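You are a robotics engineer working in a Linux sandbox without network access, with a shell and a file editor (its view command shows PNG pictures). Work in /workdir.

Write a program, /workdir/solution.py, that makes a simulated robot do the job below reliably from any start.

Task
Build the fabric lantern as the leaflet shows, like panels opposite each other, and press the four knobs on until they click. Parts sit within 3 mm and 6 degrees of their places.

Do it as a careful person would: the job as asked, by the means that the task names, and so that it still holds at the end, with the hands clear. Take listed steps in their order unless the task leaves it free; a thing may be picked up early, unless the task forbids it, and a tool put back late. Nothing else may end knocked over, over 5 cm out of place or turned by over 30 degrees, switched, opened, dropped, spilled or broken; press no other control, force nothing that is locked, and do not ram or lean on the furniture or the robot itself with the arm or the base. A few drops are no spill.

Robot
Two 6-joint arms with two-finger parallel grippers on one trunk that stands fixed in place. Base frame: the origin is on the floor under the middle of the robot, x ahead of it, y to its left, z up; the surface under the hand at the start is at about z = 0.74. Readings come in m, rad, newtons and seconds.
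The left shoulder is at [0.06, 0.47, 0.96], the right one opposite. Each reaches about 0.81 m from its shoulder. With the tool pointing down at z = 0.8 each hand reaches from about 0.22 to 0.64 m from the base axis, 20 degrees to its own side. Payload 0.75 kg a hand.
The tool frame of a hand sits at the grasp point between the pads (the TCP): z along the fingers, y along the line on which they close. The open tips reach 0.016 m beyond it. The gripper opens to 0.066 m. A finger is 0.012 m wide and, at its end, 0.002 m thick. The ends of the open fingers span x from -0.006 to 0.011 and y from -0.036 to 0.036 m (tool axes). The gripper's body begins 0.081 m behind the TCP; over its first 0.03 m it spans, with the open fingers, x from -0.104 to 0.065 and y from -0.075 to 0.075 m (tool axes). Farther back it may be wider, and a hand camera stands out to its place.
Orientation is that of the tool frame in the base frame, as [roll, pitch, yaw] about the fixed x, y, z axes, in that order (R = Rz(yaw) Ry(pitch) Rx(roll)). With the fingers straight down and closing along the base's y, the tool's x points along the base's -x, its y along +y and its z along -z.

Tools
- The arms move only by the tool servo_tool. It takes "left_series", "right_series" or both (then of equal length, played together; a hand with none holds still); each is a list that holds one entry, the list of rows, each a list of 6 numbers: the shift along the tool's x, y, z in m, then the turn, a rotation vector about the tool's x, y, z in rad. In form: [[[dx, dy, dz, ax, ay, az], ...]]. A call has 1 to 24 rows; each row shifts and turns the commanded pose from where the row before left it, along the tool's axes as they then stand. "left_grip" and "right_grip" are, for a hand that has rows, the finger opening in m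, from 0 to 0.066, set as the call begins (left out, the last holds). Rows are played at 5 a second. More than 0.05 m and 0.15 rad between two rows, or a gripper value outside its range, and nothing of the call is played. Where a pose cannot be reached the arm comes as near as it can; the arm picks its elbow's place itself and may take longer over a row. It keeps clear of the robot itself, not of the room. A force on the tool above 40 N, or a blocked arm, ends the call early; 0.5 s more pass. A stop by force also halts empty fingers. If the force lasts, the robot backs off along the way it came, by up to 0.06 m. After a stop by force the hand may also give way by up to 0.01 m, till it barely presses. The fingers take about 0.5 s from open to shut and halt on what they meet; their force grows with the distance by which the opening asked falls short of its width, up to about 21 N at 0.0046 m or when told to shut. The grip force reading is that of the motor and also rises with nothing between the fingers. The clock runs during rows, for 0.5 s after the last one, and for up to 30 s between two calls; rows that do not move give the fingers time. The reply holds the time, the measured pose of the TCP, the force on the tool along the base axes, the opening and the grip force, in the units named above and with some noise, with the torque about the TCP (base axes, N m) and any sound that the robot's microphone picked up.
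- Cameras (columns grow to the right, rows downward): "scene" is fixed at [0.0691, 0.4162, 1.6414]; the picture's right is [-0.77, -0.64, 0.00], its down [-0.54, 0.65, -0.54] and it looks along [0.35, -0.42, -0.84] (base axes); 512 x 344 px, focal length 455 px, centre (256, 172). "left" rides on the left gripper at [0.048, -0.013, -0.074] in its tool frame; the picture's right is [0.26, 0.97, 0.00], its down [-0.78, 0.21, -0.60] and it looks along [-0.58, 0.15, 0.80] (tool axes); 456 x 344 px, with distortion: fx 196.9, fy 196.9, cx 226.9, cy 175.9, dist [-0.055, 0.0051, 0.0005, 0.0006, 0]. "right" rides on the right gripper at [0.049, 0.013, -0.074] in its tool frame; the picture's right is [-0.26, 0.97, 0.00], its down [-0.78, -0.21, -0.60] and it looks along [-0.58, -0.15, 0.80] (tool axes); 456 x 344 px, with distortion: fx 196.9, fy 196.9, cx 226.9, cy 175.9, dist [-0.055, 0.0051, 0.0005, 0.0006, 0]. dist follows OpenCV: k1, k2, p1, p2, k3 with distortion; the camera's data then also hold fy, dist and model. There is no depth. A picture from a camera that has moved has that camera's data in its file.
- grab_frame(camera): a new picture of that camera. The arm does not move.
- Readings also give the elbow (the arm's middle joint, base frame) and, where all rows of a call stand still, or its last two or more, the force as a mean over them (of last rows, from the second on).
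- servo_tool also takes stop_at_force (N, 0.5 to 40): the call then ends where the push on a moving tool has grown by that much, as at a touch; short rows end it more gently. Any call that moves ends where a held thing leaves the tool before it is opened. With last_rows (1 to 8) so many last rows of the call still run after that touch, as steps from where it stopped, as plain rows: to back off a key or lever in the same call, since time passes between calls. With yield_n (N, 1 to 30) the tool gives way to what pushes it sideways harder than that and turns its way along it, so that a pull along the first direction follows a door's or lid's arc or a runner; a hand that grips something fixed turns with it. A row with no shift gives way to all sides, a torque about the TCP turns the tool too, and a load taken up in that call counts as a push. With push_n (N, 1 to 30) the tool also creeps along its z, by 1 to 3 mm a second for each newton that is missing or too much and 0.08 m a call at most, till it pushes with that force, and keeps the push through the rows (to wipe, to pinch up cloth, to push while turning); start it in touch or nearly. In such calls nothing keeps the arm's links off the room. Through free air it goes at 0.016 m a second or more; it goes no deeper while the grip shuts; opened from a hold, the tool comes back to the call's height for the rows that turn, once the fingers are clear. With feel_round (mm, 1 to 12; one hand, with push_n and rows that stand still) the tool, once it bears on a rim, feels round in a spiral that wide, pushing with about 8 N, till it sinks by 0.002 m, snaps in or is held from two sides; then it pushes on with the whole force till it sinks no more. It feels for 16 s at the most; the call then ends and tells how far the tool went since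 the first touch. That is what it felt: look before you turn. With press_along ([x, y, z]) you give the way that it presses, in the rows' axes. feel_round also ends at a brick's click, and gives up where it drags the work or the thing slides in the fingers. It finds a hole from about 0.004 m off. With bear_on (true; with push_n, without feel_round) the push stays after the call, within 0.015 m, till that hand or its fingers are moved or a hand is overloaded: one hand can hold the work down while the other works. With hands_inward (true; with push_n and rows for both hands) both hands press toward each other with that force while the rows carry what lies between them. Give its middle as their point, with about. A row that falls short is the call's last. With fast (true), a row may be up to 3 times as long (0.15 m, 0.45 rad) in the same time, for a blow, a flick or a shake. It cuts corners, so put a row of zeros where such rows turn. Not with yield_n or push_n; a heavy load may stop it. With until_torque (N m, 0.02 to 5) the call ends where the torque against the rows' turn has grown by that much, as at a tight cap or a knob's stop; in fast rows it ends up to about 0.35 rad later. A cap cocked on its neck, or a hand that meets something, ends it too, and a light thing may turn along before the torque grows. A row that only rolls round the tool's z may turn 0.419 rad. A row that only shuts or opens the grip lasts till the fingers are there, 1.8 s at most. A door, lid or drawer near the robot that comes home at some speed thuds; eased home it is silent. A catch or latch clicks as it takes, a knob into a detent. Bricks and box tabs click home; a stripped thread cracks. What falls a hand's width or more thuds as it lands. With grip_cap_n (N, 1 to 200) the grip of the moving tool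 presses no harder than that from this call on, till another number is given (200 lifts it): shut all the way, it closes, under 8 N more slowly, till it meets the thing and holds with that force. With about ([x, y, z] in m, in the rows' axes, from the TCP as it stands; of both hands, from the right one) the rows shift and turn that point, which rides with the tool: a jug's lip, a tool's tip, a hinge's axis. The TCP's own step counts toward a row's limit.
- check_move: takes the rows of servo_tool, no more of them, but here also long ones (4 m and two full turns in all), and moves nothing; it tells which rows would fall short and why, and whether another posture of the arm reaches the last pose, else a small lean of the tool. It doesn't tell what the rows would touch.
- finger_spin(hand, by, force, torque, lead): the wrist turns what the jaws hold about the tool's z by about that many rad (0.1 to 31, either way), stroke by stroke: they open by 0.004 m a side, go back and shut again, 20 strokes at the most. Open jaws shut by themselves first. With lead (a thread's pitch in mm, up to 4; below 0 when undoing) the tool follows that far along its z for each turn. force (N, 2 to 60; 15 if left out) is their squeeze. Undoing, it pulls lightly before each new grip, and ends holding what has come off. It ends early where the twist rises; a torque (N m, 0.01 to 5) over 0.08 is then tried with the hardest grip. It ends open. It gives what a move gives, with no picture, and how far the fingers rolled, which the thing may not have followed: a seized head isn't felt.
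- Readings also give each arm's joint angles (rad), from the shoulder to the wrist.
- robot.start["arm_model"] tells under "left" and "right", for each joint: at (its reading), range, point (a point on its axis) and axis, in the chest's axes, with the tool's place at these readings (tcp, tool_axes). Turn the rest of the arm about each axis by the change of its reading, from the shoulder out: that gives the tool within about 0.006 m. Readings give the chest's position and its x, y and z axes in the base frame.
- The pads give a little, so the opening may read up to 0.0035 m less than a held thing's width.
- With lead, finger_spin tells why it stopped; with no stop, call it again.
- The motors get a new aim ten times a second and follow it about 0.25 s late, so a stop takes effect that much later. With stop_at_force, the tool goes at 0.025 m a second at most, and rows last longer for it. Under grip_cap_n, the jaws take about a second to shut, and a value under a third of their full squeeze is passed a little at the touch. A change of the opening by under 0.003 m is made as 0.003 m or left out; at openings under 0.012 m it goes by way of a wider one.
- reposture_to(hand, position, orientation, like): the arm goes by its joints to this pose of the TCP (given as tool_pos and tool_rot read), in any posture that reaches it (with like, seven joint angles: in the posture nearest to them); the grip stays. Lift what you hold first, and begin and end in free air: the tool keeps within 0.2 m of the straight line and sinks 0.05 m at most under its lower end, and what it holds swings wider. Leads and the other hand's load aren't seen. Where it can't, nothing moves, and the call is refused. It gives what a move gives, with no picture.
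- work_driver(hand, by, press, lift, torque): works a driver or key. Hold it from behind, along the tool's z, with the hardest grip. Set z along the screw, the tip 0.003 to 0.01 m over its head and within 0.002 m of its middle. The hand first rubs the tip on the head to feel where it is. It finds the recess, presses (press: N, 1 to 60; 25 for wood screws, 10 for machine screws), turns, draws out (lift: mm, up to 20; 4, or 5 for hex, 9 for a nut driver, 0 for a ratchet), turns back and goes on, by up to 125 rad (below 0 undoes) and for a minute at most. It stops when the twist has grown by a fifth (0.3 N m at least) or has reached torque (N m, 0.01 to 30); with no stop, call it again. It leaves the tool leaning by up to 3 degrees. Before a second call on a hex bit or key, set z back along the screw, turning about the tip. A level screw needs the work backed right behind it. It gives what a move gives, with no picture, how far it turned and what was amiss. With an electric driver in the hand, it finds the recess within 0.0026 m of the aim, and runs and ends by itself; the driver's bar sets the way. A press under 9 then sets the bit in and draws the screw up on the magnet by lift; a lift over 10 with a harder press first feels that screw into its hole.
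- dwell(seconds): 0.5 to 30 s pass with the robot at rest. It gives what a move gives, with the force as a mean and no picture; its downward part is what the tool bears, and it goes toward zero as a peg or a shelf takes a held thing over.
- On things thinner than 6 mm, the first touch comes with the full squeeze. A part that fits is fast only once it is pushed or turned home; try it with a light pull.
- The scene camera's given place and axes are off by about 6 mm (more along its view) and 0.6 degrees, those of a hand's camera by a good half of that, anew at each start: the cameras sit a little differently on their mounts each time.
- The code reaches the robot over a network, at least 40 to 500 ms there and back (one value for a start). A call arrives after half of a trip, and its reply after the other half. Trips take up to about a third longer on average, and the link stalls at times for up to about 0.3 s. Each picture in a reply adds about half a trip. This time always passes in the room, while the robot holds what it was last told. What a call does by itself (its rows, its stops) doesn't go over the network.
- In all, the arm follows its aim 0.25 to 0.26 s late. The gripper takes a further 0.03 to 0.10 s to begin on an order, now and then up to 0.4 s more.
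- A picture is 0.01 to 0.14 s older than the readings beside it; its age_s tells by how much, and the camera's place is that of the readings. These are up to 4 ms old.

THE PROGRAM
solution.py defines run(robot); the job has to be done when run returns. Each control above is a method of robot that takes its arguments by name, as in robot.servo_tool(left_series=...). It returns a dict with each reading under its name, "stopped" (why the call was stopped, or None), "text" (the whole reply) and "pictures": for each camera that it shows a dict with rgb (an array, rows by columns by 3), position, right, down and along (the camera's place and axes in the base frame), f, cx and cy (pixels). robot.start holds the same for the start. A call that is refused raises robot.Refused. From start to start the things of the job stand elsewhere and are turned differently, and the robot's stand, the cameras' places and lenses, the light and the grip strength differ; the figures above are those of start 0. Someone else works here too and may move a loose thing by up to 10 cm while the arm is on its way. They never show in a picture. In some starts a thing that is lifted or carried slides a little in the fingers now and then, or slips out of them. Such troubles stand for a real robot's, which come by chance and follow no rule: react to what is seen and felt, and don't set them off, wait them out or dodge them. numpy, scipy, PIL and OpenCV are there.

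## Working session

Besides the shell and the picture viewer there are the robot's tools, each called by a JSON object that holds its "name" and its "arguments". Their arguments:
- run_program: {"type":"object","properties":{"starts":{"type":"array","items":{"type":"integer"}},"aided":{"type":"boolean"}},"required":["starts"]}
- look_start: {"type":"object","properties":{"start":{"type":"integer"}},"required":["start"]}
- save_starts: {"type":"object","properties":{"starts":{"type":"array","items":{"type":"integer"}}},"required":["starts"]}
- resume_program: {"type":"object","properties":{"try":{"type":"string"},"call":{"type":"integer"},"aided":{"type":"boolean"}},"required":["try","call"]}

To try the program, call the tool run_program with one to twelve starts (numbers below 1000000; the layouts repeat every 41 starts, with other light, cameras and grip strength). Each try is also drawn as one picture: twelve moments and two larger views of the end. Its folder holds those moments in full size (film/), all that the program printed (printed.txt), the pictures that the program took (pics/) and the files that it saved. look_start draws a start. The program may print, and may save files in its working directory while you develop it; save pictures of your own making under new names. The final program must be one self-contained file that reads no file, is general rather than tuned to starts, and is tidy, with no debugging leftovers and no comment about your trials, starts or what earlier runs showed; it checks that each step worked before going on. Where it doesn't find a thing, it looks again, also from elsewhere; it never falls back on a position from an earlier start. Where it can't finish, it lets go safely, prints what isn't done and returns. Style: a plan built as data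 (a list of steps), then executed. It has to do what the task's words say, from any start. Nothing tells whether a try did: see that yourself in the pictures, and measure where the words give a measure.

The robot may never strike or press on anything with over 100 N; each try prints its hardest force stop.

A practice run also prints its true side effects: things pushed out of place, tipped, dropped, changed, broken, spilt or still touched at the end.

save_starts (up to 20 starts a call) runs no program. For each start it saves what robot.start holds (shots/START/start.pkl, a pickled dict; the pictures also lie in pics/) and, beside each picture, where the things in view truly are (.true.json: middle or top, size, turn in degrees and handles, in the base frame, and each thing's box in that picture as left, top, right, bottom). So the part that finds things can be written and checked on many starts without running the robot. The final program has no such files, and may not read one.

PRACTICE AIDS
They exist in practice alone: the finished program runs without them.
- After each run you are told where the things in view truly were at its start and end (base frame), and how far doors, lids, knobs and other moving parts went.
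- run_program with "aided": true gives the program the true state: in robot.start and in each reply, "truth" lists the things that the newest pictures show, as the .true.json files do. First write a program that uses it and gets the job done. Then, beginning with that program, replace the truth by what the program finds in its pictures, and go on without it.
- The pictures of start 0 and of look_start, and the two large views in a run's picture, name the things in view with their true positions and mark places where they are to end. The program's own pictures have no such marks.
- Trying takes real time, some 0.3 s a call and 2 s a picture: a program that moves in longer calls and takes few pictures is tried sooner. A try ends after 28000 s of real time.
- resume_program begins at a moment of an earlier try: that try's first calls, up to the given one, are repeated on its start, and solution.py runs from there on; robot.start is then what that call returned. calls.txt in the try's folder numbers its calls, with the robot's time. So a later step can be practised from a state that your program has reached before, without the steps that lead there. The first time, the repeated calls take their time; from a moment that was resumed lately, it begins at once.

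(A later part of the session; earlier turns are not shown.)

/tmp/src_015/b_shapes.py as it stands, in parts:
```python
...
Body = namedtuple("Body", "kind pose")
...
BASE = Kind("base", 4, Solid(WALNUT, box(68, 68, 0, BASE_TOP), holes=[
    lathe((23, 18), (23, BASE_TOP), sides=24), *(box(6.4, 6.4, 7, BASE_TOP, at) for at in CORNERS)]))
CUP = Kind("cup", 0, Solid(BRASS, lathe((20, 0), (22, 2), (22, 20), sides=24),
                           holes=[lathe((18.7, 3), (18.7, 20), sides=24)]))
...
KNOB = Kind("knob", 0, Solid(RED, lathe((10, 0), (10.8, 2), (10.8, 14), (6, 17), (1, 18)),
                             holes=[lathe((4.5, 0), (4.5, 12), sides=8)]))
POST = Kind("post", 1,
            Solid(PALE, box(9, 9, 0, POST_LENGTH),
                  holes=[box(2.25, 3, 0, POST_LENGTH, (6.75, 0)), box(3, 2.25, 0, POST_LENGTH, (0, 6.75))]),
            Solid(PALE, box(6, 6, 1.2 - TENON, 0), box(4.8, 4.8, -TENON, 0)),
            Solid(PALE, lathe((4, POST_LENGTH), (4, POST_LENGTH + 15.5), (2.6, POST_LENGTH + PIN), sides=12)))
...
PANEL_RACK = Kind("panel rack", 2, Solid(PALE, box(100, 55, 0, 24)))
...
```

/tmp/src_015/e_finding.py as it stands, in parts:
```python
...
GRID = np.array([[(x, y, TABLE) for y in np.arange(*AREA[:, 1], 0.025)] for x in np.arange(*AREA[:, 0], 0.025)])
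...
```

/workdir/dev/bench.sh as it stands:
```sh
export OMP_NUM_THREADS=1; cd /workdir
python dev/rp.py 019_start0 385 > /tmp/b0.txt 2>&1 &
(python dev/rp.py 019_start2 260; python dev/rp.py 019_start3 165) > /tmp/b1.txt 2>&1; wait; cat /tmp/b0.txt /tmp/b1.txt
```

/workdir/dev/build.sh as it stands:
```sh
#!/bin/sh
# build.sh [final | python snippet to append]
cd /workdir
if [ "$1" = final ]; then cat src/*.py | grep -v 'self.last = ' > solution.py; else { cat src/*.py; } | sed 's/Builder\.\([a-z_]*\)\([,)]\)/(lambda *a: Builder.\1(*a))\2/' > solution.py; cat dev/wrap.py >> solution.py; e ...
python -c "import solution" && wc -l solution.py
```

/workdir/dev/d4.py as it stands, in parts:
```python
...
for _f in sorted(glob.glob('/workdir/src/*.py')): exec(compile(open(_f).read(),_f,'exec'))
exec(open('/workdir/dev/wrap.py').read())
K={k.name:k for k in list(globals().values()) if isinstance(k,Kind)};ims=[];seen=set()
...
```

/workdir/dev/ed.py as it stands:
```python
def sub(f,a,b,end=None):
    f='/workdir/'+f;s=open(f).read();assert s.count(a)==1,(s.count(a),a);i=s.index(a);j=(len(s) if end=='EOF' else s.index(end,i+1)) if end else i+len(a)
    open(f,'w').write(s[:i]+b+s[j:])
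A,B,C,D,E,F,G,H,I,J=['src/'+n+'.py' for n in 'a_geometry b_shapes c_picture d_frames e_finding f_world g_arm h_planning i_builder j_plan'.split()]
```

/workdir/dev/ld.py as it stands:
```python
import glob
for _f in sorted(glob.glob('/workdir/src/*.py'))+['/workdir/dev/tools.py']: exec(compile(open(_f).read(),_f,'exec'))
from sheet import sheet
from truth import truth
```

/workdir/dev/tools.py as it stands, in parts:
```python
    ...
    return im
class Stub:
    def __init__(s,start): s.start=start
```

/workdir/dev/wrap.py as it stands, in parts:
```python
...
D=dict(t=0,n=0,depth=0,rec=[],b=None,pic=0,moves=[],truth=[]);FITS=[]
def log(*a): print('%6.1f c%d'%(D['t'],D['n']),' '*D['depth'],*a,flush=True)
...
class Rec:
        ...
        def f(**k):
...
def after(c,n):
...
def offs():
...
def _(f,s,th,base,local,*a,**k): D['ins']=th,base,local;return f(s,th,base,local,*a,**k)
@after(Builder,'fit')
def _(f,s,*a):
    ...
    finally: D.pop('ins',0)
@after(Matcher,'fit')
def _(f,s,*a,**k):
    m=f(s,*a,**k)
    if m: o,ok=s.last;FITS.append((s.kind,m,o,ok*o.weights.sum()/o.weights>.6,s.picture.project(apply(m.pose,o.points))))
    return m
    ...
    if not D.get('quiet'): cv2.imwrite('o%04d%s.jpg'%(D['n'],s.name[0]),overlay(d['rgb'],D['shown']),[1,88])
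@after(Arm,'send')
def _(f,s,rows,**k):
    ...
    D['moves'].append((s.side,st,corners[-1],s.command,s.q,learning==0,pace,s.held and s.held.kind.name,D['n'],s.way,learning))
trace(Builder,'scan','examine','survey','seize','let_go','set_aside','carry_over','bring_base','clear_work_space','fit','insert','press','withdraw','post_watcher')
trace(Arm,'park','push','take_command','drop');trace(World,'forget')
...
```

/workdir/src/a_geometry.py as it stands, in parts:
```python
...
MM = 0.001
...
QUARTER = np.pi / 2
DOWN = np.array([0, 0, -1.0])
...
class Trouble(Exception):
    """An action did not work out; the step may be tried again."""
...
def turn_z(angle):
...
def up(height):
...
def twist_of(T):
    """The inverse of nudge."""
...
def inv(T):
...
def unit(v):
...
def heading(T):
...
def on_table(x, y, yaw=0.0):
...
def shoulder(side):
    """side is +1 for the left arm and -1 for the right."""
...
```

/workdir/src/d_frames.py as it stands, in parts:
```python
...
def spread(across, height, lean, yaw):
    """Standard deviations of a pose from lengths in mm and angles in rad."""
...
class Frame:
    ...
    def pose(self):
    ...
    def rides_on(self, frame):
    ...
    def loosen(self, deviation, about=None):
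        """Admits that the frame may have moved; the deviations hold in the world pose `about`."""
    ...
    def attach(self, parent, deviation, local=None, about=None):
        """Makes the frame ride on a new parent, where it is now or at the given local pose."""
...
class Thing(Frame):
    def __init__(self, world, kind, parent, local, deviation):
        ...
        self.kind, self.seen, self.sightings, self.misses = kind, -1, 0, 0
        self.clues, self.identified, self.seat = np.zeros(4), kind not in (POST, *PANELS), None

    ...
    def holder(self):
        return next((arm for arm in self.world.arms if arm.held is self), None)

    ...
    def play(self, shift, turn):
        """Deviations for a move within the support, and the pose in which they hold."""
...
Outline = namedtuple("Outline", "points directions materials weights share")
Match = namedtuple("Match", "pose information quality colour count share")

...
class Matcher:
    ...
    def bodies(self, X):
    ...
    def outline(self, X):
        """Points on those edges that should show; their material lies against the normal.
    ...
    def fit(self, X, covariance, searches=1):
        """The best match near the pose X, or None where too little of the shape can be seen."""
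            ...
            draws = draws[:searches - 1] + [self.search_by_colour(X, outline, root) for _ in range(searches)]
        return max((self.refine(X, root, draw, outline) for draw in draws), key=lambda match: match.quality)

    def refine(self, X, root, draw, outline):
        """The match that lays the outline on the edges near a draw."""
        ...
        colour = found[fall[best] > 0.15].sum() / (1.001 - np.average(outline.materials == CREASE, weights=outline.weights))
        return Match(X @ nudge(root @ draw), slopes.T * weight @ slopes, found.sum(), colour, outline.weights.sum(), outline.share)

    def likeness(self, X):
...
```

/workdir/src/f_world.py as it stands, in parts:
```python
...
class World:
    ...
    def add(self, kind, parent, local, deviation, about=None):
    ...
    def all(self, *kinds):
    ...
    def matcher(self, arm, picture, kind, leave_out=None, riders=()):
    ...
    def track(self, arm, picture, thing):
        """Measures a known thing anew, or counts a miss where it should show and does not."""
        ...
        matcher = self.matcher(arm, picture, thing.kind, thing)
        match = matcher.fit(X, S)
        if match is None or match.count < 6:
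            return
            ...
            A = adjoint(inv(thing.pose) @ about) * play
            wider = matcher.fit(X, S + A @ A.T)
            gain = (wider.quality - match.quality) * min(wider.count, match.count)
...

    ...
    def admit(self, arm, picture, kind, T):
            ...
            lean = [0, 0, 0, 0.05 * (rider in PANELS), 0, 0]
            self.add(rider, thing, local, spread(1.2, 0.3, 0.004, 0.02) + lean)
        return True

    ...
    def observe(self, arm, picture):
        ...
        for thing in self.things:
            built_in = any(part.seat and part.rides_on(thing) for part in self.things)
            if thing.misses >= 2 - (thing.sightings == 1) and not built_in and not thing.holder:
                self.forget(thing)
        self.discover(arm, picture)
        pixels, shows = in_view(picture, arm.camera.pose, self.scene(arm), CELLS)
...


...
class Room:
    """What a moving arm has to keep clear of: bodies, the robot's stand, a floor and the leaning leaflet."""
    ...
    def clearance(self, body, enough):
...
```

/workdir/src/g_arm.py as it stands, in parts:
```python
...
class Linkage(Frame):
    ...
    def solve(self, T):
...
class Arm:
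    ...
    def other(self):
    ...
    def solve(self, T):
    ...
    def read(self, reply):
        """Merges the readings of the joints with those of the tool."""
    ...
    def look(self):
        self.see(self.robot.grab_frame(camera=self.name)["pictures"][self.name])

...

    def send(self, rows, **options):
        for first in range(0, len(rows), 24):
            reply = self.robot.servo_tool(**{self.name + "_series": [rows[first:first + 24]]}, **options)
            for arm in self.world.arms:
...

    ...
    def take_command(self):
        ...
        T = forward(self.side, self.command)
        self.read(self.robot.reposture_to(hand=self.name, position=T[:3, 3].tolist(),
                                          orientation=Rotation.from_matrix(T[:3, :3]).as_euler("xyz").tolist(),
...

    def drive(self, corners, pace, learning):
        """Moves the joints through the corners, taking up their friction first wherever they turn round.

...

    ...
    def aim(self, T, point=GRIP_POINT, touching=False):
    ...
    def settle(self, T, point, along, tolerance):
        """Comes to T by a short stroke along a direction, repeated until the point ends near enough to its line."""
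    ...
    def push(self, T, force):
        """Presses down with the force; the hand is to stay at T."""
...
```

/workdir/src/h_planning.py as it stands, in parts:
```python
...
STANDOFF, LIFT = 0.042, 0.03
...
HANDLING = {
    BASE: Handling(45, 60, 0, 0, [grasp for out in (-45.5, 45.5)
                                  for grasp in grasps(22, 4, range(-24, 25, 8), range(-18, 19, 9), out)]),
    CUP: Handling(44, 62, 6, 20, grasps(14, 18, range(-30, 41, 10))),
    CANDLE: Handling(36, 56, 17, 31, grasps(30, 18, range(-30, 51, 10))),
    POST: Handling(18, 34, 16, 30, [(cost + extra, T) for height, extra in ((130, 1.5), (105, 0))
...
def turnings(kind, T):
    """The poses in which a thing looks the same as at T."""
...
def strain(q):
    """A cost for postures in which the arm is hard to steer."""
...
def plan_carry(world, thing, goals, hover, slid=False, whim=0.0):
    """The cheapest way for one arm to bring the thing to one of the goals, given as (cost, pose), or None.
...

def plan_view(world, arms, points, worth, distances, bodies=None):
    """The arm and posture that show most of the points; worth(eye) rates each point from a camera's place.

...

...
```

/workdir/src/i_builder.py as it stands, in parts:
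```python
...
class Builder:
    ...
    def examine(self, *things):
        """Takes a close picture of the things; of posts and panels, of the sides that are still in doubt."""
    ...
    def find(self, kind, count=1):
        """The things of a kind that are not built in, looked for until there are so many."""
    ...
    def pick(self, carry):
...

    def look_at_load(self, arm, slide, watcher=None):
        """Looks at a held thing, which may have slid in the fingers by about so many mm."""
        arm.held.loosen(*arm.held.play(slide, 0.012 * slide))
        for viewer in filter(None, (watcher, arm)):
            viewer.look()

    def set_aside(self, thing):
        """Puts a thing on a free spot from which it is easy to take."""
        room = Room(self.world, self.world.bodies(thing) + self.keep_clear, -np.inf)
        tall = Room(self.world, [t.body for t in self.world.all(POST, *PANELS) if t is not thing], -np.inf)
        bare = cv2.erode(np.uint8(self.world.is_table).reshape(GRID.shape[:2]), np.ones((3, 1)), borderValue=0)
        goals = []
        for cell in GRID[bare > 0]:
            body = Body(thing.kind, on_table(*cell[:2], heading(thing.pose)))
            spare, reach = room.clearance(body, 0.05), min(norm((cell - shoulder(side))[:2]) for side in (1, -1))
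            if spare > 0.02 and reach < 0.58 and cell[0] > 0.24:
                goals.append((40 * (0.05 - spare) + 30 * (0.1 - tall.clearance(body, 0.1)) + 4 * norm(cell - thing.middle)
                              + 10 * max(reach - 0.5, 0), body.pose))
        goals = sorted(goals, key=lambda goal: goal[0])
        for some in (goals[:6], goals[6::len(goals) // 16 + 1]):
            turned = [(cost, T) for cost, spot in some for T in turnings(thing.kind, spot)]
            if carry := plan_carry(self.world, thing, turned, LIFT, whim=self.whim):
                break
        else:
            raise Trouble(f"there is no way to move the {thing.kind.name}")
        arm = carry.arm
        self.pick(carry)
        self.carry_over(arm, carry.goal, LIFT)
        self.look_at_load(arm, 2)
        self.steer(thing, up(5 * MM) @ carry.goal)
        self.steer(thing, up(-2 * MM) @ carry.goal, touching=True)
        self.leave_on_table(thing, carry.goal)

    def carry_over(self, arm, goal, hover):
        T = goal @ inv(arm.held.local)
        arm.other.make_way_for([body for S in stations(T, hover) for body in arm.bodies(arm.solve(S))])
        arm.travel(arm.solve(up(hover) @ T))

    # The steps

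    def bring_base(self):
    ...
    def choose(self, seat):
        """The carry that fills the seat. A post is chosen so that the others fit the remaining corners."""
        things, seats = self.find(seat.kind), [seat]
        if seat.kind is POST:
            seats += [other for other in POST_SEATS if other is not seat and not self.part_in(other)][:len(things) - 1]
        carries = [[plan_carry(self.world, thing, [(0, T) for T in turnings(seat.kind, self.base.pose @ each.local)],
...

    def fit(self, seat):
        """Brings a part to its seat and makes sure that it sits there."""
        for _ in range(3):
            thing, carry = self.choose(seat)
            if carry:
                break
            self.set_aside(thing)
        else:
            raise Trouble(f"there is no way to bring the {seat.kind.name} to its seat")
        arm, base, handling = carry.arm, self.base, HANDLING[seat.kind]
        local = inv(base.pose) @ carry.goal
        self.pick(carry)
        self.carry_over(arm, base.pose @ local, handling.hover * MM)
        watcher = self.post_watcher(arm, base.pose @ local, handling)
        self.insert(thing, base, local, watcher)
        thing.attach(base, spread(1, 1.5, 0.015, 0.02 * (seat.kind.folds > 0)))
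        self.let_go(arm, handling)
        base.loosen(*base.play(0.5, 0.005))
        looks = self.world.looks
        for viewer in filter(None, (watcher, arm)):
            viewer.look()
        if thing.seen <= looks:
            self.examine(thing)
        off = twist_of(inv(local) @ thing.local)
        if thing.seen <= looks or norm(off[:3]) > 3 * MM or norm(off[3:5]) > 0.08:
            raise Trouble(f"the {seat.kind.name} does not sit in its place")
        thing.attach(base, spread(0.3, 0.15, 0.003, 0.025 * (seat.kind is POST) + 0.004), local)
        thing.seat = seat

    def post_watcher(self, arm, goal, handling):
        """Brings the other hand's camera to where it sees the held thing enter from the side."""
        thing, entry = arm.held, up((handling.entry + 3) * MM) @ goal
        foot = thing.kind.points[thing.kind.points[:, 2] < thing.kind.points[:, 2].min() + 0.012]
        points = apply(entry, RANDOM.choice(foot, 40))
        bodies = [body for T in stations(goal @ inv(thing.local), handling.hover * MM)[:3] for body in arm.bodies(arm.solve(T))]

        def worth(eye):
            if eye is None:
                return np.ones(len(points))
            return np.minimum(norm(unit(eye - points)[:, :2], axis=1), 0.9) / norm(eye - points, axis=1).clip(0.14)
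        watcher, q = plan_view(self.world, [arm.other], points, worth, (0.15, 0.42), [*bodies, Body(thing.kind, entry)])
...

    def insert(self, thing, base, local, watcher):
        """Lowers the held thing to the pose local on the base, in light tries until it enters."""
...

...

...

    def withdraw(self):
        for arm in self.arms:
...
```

```bash
cd /workdir && export OMP_NUM_THREADS=1 && python - <<'EOF'
exec(open('dev/ed.py').read())
sub(D,"""        return max((self.refine(X, root, draw, outline) for draw in draws), key=lambda match: match.quality)""",
"""        return max((self.refine(X, root, draw, outline) for draw in draws),
                   key=lambda match: 4 * outline.weights.sum() * match.quality - match.surprise)""")
sub(D,"quality colour count share","quality colour count share surprise")
sub(D,"found.sum(), colour, outline.weights.sum(), outline.share)","found.sum(), colour,\n                     outline.weights.sum(), outline.share, draw @ draw)")
sub(D,"self.clues, self.identified, self.seat = np.zeros(4), kind not in (POST, *PANELS), None","self.clues, self.identified = np.zeros(4), kind not in (POST, *PANELS)\n        self.seat = self.home = None")
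sub(F,"""        match = matcher.fit(X, S)
        if match is None or match.count < 6:""","""        searches = 3 if thing.holder else 1
        match = matcher.fit(X, S, searches)
        if match is None or match.count < 6:""")
sub(F,"matcher.fit(X, S + A @ A.T)","matcher.fit(X, S + A @ A.T, searches)")
sub(F,"""            built_in = any(part.seat and part.rides_on(thing) for part in self.things)
            if thing.misses >= 2 - (thing.sightings == 1) and not built_in and not thing.holder:
""","""            built_in = any(part.seat and part.rides_on(thing) for part in self.things)
            patience = 6 if thing.parent and thing.sightings else 1 if thing.sightings == 1 else 2
            if thing.misses >= patience and not built_in and not thing.holder:
""")
sub(F,"""            self.add(rider, thing, local, spread(1.2, 0.3, 0.004, 0.02) + lean)""","""            self.add(rider, thing, local, spread(1.2, 0.3, 0.004, 0.02) + lean).home = thing, local""")
sub(G,"""    def send(self, rows, **options):""","""    def call(self, control, **arguments):
        try:
            return getattr(self.robot, control)(**arguments)
        except self.robot.Refused as refusal:
            raise Trouble(f"{control} was refused: {refusal}") from refusal

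    def send(self, rows, **options):""")
sub(G,"""self.robot.servo_tool(**{""","""self.call("servo_tool", **{""")
sub(G,"""self.robot.grab_frame(camera""","""self.call("grab_frame", camera""")
sub(G,"""        self.read(self.robot.reposture_to(""","""        self.read(self.call("reposture_to", hand=self.name, position=T[:3, 3].tolist(),
                            orientation=Rotation.from_matrix(T[:3, :3]).as_euler("xyz").tolist(),
                            like=np.insert(self.command, 2, 0).tolist()))

""","    def drive")
sub(H,"def plan_view(",'''def next_spot(misses):
    """The likeliest offset of a hole from where it seems to be, given the offsets at which it was missed; in mm."""
    spots = np.array(list(itertools.product(np.linspace(-4, 4, 33), repeat=2)))
    odds = np.exp(-(spots**2).sum(1) / 5)
    for miss in misses:
        odds *= 1 - 0.7 * np.exp(-((spots - miss) ** 2).sum(1) / 2)
    return spots[odds.argmax()]


def plan_view(''')
sub(I,"    def look_at_load(",'''    def look_at_load(self, arm, slide, watcher=None):
        """Looks at a held thing, which may have slid in the fingers by about so many mm."""
        arm.held.loosen(*arm.held.play(slide, 0.012 * slide))
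        for viewer in filter(None, (watcher, arm)):
            viewer.look()
        for viewer in (watcher, arm) if watcher else ():
            self.world.track(viewer, viewer.picture, arm.held)

    def free_spots(self, thing):
        """Poses on the bare table from which the thing is easy to take, each with a cost, the cheapest first."""
        room = Room(self.world, self.world.bodies(thing) + self.keep_clear, -np.inf)
        tall = Room(self.world, [t.body for t in self.world.all(POST, *PANELS) if t is not thing], -np.inf)
        bare = cv2.erode(np.uint8(self.world.is_table).reshape(GRID.shape[:2]), np.ones((3, 1)), borderValue=0)
        goals = []
        for cell in GRID[bare > 0]:
            body = Body(thing.kind, on_table(*cell[:2], heading(thing.pose)) @ up(-thing.kind.points[:, 2].min()))
            spare = room.clearance(body, 0.05)
            left, right = (norm((cell - shoulder(side))[:2]) for side in (1, -1))
            if spare > 0.02 and min(left, right) < 0.58 and cell[0] > 0.24:
                goals.append((40 * (0.05 - spare) + 30 * (0.1 - tall.clearance(body, 0.1)) + 4 * norm(cell - thing.middle)
                              + 10 * max(min(left, right) - 0.5, 0) + 2 * (right > 0.58), body.pose))
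        return sorted(goals, key=lambda goal: goal[0])

    def set_aside(self, thing):
        goals = self.free_spots(thing)
        for some in (goals[:6], goals[6::len(goals) // 16 + 1]):
            turned = [(cost, T) for cost, spot in some for T in turnings(thing.kind, spot)]
            if carry := plan_carry(self.world, thing, turned, LIFT, whim=self.whim):
                self.pick(carry)
                return self.set_down(thing, carry.goal)
        raise Trouble(f"there is no way to move the {thing.kind.name}")

    def set_down(self, thing, goal):
        self.carry_over(thing.holder, goal, LIFT)
        self.look_at_load(thing.holder, 2)
        self.steer(thing, up(5 * MM) @ goal)
        self.steer(thing, up(-2 * MM) @ goal, touching=True)
        self.leave_on_table(thing, goal)

    def put_back(self, thing):
        """Returns a held thing to its rack or, failing that, to the table."""
        arm = thing.holder
        if thing.kind is BASE:
            return self.leave_on_table(thing, on_table(0, 0, heading(thing.pose)))
        others = Room(self.world, self.world.bodies(thing))
        rise = next(h for h in itertools.count(0.01, 0.01) if others.clearance(Body(thing.kind, up(h) @ thing.pose), 1) > 0.015)
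        self.steer(thing, up(rise) @ thing.pose, touching=True)
        if thing.home:
            (rack, place), thing.home = thing.home, None
            turns = [place @ turn_z(k * QUARTER) for k in range(0, 4, 1 if thing.kind is POST else 2)]
            self.place(thing, rack, min(turns, key=lambda T: self.hardship(thing, rack.pose @ T)))
            thing.home = rack, place
        else:
            goals = [(cost, T) for cost, spot in self.free_spots(thing)[::3] for T in turnings(CUP, spot)[::2]]
            self.set_down(thing, min(goals, key=lambda goal: goal[0] + self.hardship(thing, goal[1]))[1])

    def hardship(self, thing, goal):
        """The strain of bringing a held thing to the goal as it lies in the hand."""
        q = thing.holder.solve(goal @ inv(thing.local))
        if strain(q) == np.inf:
            return np.inf
        spare = thing.holder.spare(Room(self.world, self.world.bodies(thing)), q, 0, HANDLING[thing.kind].opening * MM)
        return strain(q) if min(spare) > -3 * MM else np.inf

''',"    def carry_over(")
sub(I,"    def fit(self, seat):",'''    def fit(self, seat):
        """Brings a part to its seat and makes sure that it sits there."""
        for _ in range(3):
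            thing, carry = self.choose(seat)
            if carry:
                break
            self.set_aside(thing)
        else:
            raise Trouble(f"there is no way to bring the {seat.kind.name} to its seat")
        base = self.base
        local = inv(base.pose) @ carry.goal
        self.pick(carry)
        self.place(thing, base, local)
        thing.attach(base, spread(0.3, 0.15, 0.003, 0.025 * (seat.kind is POST) + 0.004), local)
        thing.seat = seat

    def place(self, thing, host, local):
        """Sets the held thing into the host at the pose local, lets go and checks that it stays there."""
        arm, handling = thing.holder, HANDLING[thing.kind]
        if host.kind is PANEL_RACK:
            handling = handling._replace(entry=18, hover=32)
        self.carry_over(arm, host.pose @ local, handling.hover * MM)
        watcher = self.insert(thing, host, local, handling)
        thing.attach(host, spread(1, 1.5, 0.015, 0.02 * (thing.kind.folds > 0)), local)
        self.let_go(arm, handling)
        host.loosen(*host.play(0.5, 0.005))
        looks = self.world.looks
        for viewer in filter(None, (watcher, arm)):
            viewer.look()
        for _ in range(3):
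            off = twist_of(inv(local) @ thing.local)
            if thing.seen > looks and norm(off[:3]) < 2.5 * MM and norm(off[3:5]) < 0.08:
                return
            self.examine(thing)
        raise Trouble(f"the {thing.kind.name} does not sit in its place")

''',"    def post_watcher(")
sub(I,"    def insert(self,",'''    def insert(self, thing, host, local, handling):
        """Lowers the held thing into the host, in light tries until it enters. Returns the arm that watched."""
        arm, misses = thing.holder, []

        def hand_at(height, spot=(0, 0)):
            return host.pose @ local @ pose(np.append(spot, height) * MM) @ inv(thing.local)

        def off():
            return (inv(host.pose @ local) @ thing.pose)[:3, 3] / MM

        def look(slide):
            host.loosen(*host.play(0.2 + 0.2 * slide, 0.002))
            self.look_at_load(arm, slide, watcher)

        def sinks(depth):
            """A blocked hand still reads as sinking by a third of the way, since the arm bends."""
            arm.aim(hand_at(handling.entry - depth, spot), thing.local, touching=True)
            return off()[2] < handling.entry - 0.58 * depth

        for attempt in range(18):
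            if attempt % 6 == 0:
                watcher = self.post_watcher(arm, host.pose @ local, handling, attempt > 0)
                look(2)
            if self.hardship(thing, host.pose @ local) == np.inf:
                raise Trouble(f"the {thing.kind.name} has slid too far in the fingers")
            spot = next_spot(misses)
            arm.settle(hand_at(handling.hover - 10, spot), thing.local, DOWN, 0.6 * MM)
            look(0.1)
            if norm(off()[:2] - spot) < 1:
                misses.append(off()[:2])
                if sinks(4) and sinks(9):
                    break
                arm.aim(hand_at(handling.hover - 4), thing.local, touching=True)
                look(1.5)
        else:
            raise Trouble(f"the {thing.kind.name} did not enter")
        clicks = arm.clicks
        if thing.kind is not KNOB:
            arm.aim(hand_at(-1.5, spot), thing.local, touching=True)
        for force in range(8, 37, 4) if thing.kind is KNOB else (4, 8):
            if arm.clicks > clicks if thing.kind is KNOB else off()[2] < 0.5:
                break
            arm.push(hand_at(off()[2], spot), force)
        if thing.kind is KNOB:
            arm.push(hand_at(0, spot), 1)
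        return watcher

    def recover(self):
        """Frees the hands after a step has failed."""
        for arm in self.arms:
            if arm.held:
                self.put_back(arm.held)

''',"    def withdraw(")
sub(I,"def post_watcher(self, arm, goal, handling):","def post_watcher(self, arm, goal, handling, elsewhere):")
sub(I,"""            return np.minimum(norm(unit(eye - points)[:, :2], axis=1), 0.9) / norm(eye - points, axis=1).clip(0.14)""",
"""            novelty = min(0.3 + 10 * norm(eye - arm.other.camera.pose[:3, 3]), 1) if elsewhere else 1
            return novelty * np.minimum(norm(unit(eye - points)[:, :2], axis=1), 0.9) / norm(eye - points, axis=1).clip(0.14)""")
sub(I,"""        things, seats = self.find(seat.kind), [seat]
""","""        things, seats = self.find(seat.kind), [seat]
        things = [thing for thing in things if thing.parent is self.base] or things
""")
sub('dev/wrap.py',"@after(Builder,'fit')","@after(Builder,'place')")
sub('dev/wrap.py',"""@after(Matcher,'fit')
def _(f,s,*a,**k):
    m=f(s,*a,**k)
    if m: o,ok=s.last;""","""@after(Matcher,'refine')
def _(f,s,*a):
    m=f(s,*a);s.all.append((m,s.last));return m
@after(Matcher,'fit')
def _(f,s,*a,**k):
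    s.all=[];m=f(s,*a,**k)
    if m: o,ok=next(l for x,l in s.all if x is m);""")
sub('dev/wrap.py',"'set_aside',","'set_aside','put_back',")
sub('dev/wrap.py',"@after(Arm,'send')","""@after(Builder,'look_at_load')
def _(f,s,*a):
    f(s,*a)
    if 'ins' in D: log('again',offs(),*D['q'][-2:])
@after(Arm,'send')""")
EOF
sh dev/bench.sh; cat dev/kinsim.py | head -60; head -30 dev/t4.py
```

```text
_start0 cup c95 n 14 err [-0.5 -0.3 -0.1] max [1.  0.8 0.6] own 86 88 87 watch 87 77/79 90
_start0 cand c144 n 8 err [-0.7 -0.3  0.1] max [0.9 0.7 0.7] own 93 95 93 watch 76/76 71/87 88
_start0 post c187 n 14 err [-1.2  0.3  0.4] max [1.6 0.7 0.9] own 76/87 78/82 79/81 watch 87 85 83
_start0 post c231 n 4 err [-0.6 -0.6  0.7] max [0.8 0.7 0.9] own 88 86 watch 90 85
_start0 post c257 n 4 err [-0.6  1.2  0.6] max [1.1 1.4 1.2] own 84 86 watch 84 79/80
_start0 post c279 n 4 err [-0.4  0.5  1. ] max [1.  0.7 1.4] own 88 84 watch 69/77 56/66!
_start0 red  c304 n 4 err [-1.   0.1  1.1] max [1.1 0.3 1.6] own 84 79/85 watch 90 85
_start0 red  c327 n 6 err [-0.7  1.1  0.7] max [0.9 1.4 0.9] own 85 86 86 watch 81 85 87
_start0 crea c360 n 12 err [-1.1  0.6 -0. ] max [1.6 1.  0.5] own 83 74/78 68/74 watch 93 85 79/80
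33 s
_start2 cup c88 n 6 err [-0.2  0.6 -0.3] max [0.5 0.8 0.5] own 94 94 93 watch 89 75/85 78/89
_start2 cand c114 n 10 err [-0.6  0.8  0.3] max [1.  1.3 0.8] own 79/89 75/83 75/82 watch 86 90 85
_start2 post c169 n 8 err [-0.2 -0.4  0.5] max [0.6 1.1 0.9] own 89 90 88 watch 89 89 91
_start2 post c199 n 4 err [0.1 0.4 0.7] max [0.2 0.7 1. ] own 90 93 watch 83 79/85
_start2 post c221 n 20 err [-0.9  0.2  0.1] max [1.5 1.1 0.7] own 80/78 80 76/78 watch 90 87 85
20 s
_start3 cup c58 n 4 err [ 0.6  0.7 -0.1] max [0.8 1.  0.2] own 95 94 watch 81 70/81
_start3 cand c80 n 4 err [0.5 0.5 0.6] max [0.7 0.9 1. ] own 96 97 watch 90 78/82
_start3 post c124 n 18 err [0.4 0.7 1.4] max [0.8 1.4 1.9] own 79/82 76/80 80 watch 83 89 90
12 s
# kinematic dry run of the whole plan with true poses and no pictures
exec(open('/workdir/dev/ld.py').read())
def dry(S,verbose):
    o=pickle.load(open(f'/workdir/shots/{S}/start.pkl','rb'));n=dict(looks=0,rows=0,calls=0);log=[]
    def see(a,d): a.picture=Picture(d,(135,152,130))
    def look(a):
        n['looks']+=1;a.world.looks+=1
        for t in a.world.things: t.seen=a.world.looks;t.sightings=5;t.identified=True;t.misses=0
    def send(a,rows,**k):
        n['rows']+=len(rows);n['calls']+=1;a.links.move(a.command);a.reading=forward(a.side,a.q)
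        for v in k.values(): a.opening=v or (HANDLING[cur[0].thing.kind].width-1)*MM
    def tc(a): a.command=a.q
    cur=[None]
    def seize(b,c):
        cur[0]=c;log.append('%s:%s%.0f/%.0f'%(c.thing.kind.name[:3],c.arm.name[0].upper(),180-np.degrees(tilt(c.grasp)),c.cost));_seize(b,c)
    def pw(b,arm,goal,h):
        w=_pw(b,arm,goal,h)
        if w: d=w.camera.pose[:3,3]-goal[:3,3]-[0,0,h.entry*MM];log[-1]+='(%.0f,%.0f)'%(norm(d)*100,np.degrees(np.arcsin(unit(d)[2])))*verbose
        else: log[-1]+='(none)'
        return w
    Arm.see,Arm.look,Arm.send,Arm.take_command,Arm.lead=see,look,send,tc,lambda a,q,w:0*q;Builder.seize=seize;Arm.push=lambda *a:None;Builder.post_watcher=pw
    b=Builder(Stub(o));w=b.world;T=truth(S);from_truth(w,T);w.is_table[:]=(CELLS[:,0]>.2)&(CELLS[:,1]>-.6);w.leaflet=CELLS[(CELLS[:,0]>.66)&(abs(CELLS[:,1]+.04)<.21)];look(b.arms[0]);t=time.time()
    Arm.room=lambda a:Room(a.world,a.world.bodies(a.hand)+a.other.bodies())
    for st in PLAN[1:]:
        if st.arguments and not [x for x in w.all(st.arguments[0].kind) if not x.seat]: continue
        try: st.action(b,*st.arguments)
        except Trouble as e: log.append('FAIL %s: %s'%(st.text,e));break
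    print(S,'%.0fs'%(time.time()-t),'L%d T%.0f'%(n['looks'],n['rows']*.2+n['calls']*.9),' '.join(log),flush=True)
_seize=Builder.seize;_pw=Builder.post_watcher
if __name__=='__main__':
    for S in sys.argv[1:]: dry(int(S),len(sys.argv)<5)
exec(open('/workdir/dev/ld.py').read())
ims=[]
for S in map(int,sys.argv[1:]):
    o=pickle.load(open(f'/workdir/shots/{S}/start.pkl','rb'));w=World();A={h:Arm(Stub(o),w,h) for h in('left','right')}
    for h in A: FITS.clear();A[h].see(o['pictures'][h])
    ims.append(overlay(o['pictures'][h]['rgb'],[f for f in FITS if f[0] in(PANEL_RACK,POST_RACK)],1.6))
sheet(ims,2,'/workdir/v/a.png')
```

```bash
cd /workdir && export OMP_NUM_THREADS=1 && sed -i 's/def pw(b,arm,goal,h):/def pw(b,arm,goal,h,e):/; s/_pw(b,arm,goal,h)/_pw(b,arm,goal,h,e)/' dev/kinsim.py && grep -n "class Stub" -A3 dev/tools.py; head -30 dev/t2.py; sed -i 's/^class Stub:/class Stub:\n    Refused=KeyError/' dev/tools.py; python dev/kinsim.py 1 2>&1 | tail -5; dev/build.sh ''
```

```text
31:class Stub:
32-    def __init__(s,start): s.start=start
# detection on start pictures / recorded runs
exec(open('/workdir/dev/ld.py').read())
def judge(w,s):
    N=NAMES();o=[]
    for t in w.things:
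        c=[norm(t.middle[:2]-x['centre'][:2]) for x in truth(s) if N[x['name']] is t.kind]
        if t.parent is None: o.append('%s%s'%(t.kind.name[:4],':%.0f'%(1e3*min(c)) if c else ''))
    return ' '.join(o)
if sys.argv[1]=='shots':
    for s in map(int,sys.argv[2:]) if sys.argv[2:] else range(41):
        o=pickle.load(open(f'/workdir/shots/{s}/start.pkl','rb'));w=World();A={h:Arm(Stub(o),w,h) for h in('left','right')};t=time.time()
        for h in A: A[h].see(o['pictures'][h])
        print(s,'%.1fs'%(time.time()-t),judge(w,s))
else:
    run=sys.argv[1];s=int(run.split('start')[1])%41
    L=pickle.load(open(f'/workdir/runs/{run}/rec.pkl','rb'));w=World();r=Stub(L[0][2]);A={h:Arm(r,w,h) for h in('left','right')};out=[]
    for n,k,o in L:
        if n=='note': continue
        if 't' in o:
            for a in A.values(): a.read(o)
        for h,d in (o.get('pictures') or {}).items():
            if h=='scene': continue
            FITS.clear();t=time.time();A[h].see(d);out.append(overlay(d['rgb'],FITS))
            if len(out)<8 or len(out)%6==0: print(len(out)-1,h,'%.2fs'%(time.time()-t),judge(w,s),[(t.kind.name[0],int(t.identified)) for t in w.things if t.parent])
    if sys.argv[2:]: sheet([out[int(i)] for i in sys.argv[2:]],2,'/workdir/v/a.png')
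                  ~~~~~~~~~~^^^^^^^^^
  File "/workdir/src/d_frames.py", line 81, in play
    return np.array([shift * MM, 0.05 * shift * MM, shift * MM, 0.2 * turn, 2 * turn, 0.2 * turn]), self.parent.pose @ GRIP_POINT
                                                                                                    ^^^^^^^^^^^^^^^^
AttributeError: 'NoneType' object has no attribute 'pose'
1994 solution.py
```

```bash
cd /workdir && export OMP_NUM_THREADS=1 && sed -i 's/if arm.held is self), None)/if arm.hand is self.parent), None)/' src/d_frames.py && (python dev/kinsim.py 1 2>&1 | tail -5) & cd /workdir; OMP_NUM_THREADS=1 python dev/t2.py shots | cut -d' ' -f1,3- | tr '\n' ';'; wait; dev/build.sh ''
```

```text
    self.world.track(viewer, viewer.picture, arm.held)
    ~~~~~~~~~~~~~~~~^^^^^^^^^^^^^^^^^^^^^^^^^^^^^^^^^^
  File "/workdir/src/f_world.py", line 82, in track
    match = matcher.fit(X, S, searches)
TypeError: fit() takes 3 positional arguments but 4 were given
1994 solution.py
Traceback (most recent call last):
  File "/workdir/dev/t2.py", line 12, in <module>
    for h in A: A[h].see(o['pictures'][h])
                ~~~~~~~~^^^^^^^^^^^^^^^^^^
  File "/workdir/src/g_arm.py", line 115, in see
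    self.world.observe(self, self.picture)
    ~~~~~~~~~~~~~~~~~~^^^^^^^^^^^^^^^^^^^^
  File "/workdir/src/f_world.py", line 168, in observe
    self.track(arm, picture, thing)
    ~~~~~~~~~~^^^^^^^^^^^^^^^^^^^^^
  File "/workdir/src/f_world.py", line 82, in track
    match = matcher.fit(X, S, searches)
TypeError: fit() takes 3 positional arguments but 4 were given
```

```bash
cd /workdir && export OMP_NUM_THREADS=1 && grep -n "def fit" -A3 dev/tools.py; sed -i -E 's/def fit\((\w+), ?(\w+), ?(\w+)\):/def fit(\1,\2,\3,*r):/; s/_fit\((\w+), ?(\w+), ?(\w+)\)/_fit(\1,\2,\3,*r)/' dev/tools.py; sed -i 's/Arm.push=lambda \*a:None;/Arm.push=World.track=lambda *a:None;/' dev/kinsim.py; (python dev/kinsim.py 1 2>&1 | tail -3) & python dev/t2.py shots | cut -d' ' -f1,3- | tr '\n' ';'; wait; dev/build.sh ''
```

```text
19:def fit(s,X,S):
20-    m=_fit(s,X,S)
21-    if m: o,f=s.last;FITS.append((s.kind,m,o,f,s.picture.project(apply(m.pose,o.points))))
22-    return m
0 base:8 cup:8 knob:9 knob:8 knob:8 knob:9;1 top :11 post cup:6 knob:9 knob:10 base:11 knob:8 knob:10;2 cup:31 cand:17 knob:24 knob:19 knob:20 knob:18;3 top :7 post knob:7 knob:7 knob:9 knob:8 base:6 pane cup:8;4 top :11 post cup:5 knob:6 knob:7 knob:10 base:6 knob:3;5 base:3 cand:3 knob:4 knob:7 knob:3 knob:2;6 top :9 post cup:4 cand:7 knob:4 knob:8 knob:9 base:7 pane knob:10;7 base:6 post knob:2 cup:5 cand:9 knob:10;8 top :4 base:3 knob:4 pane cand:5 knob:4 knob:4 knob:4;9 top :10 base:10 cand:9 knob:11 knob:11 pane:8 cup:9 knob:12;10 top :1 base:1 post knob:1 pane cup:2 cand:3 knob:3 knob:1;11 top :4 post knob:8 knob:6 knob:14 knob:13;12 top :7 post cand:7 knob:13 base:4 cup:10 knob:7 knob:5;13 post knob:6 knob:5 knob:3 base:3 cup:10 cand:8 knob:5;14 top :5 post:3 knob:6 base:5 cup:11 cand:8;15 top :12 base:8 cand:10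 knob:10 knob:9 knob:15 pane;16 top :6 cand:7 knob:7 knob:6 knob:6 base:7 cup:8;17 top :2 base:9 knob:10 knob:4 knob:10 cup:13 knob:14;18 top :4 base:4 knob:4 knob:6 knob:6;19 top :7 base:4 knob:4 knob:4 knob:5 cup:3 knob:4;20 pane knob:20 knob:11 base:13 cup:11;21 top :11 base:9 knob:9 cup:7 cand:8 knob:7 knob:8 knob:9;22 top :3 post knob:10 base:6 cup:13 knob:5 knob:10;23 top :10 base:8 post cand:10 knob:6 knob:9 knob:9 knob:12;24 top :7 post knob:6 knob:7 knob:8 cand:9 knob:7;25 top :10 base:2 post knob:6 knob:7 knob:1 pane cand:10 knob:6;26 top :13 base:6 post knob:7 knob:8 knob:12 cup:22;27 post knob:1 knob:3 knob:6 knob:3 cup:8 cand:5;28 top :6 base:5 post knob:7 knob:5 knob:4 pane:6 knob:6;29 top :2 post cup:3 cand:2 knob:2 knob:2 knob:2 knob:2 pane;30 top :8 post knob:3 knob:12 knob:3 knob:7;31 top :2 post knob:4 knob:3 knob:2 base:5 pane cand:5 knob:3;32 top :10 post cand:12 knob:6 knob:3 knob:3 knob:8 pane;33 top :5 post cup:4 cand:2 knob:3 knob:4 knob:3 knob:7 base:6 pane;34 top :5 base:8 post knob:12 knob:3 pane knob:3;35 post knob:14 top :13 base:15 cand:13 knob:14;36 top :3 base:5 post cand:3 knob:3 knob:4 knob:3 knob:6;37 top :9 knob:10 knob:10 base:11 cup:13 cand:12 knob:11;38 top :3 post cand:1 knob:2 knob:1 knob:1 base:3 cup:1 knob:4;39 top :5 post cand:7 knob:5 knob:7 base:6 cup:6 knob:7 knob:6;40 top :6 base:4 knob:3 knob:5 knob:4 knob:3 cand:4;1 43s L114 T633 kno:R16/8 kno:R0/4 bas:R26/7 cup:R0/2(27,23) can:R0/1(22,11) pos:L25/3(23,28) pos:L25/2(18,26) pos:L10/2(26,25) pos:L5/0(25,8) red:R0/0(24,23) red:R10/0(17,-17) cre:R0/0(24,22) cre:R15/1(19,11) top:L19/1(20,17) kno:R0/3(23,8) kno:R0/3(23,9) kno:R8/4(18,1) kno:L8/4(26,-3)
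1994 solution.py
```

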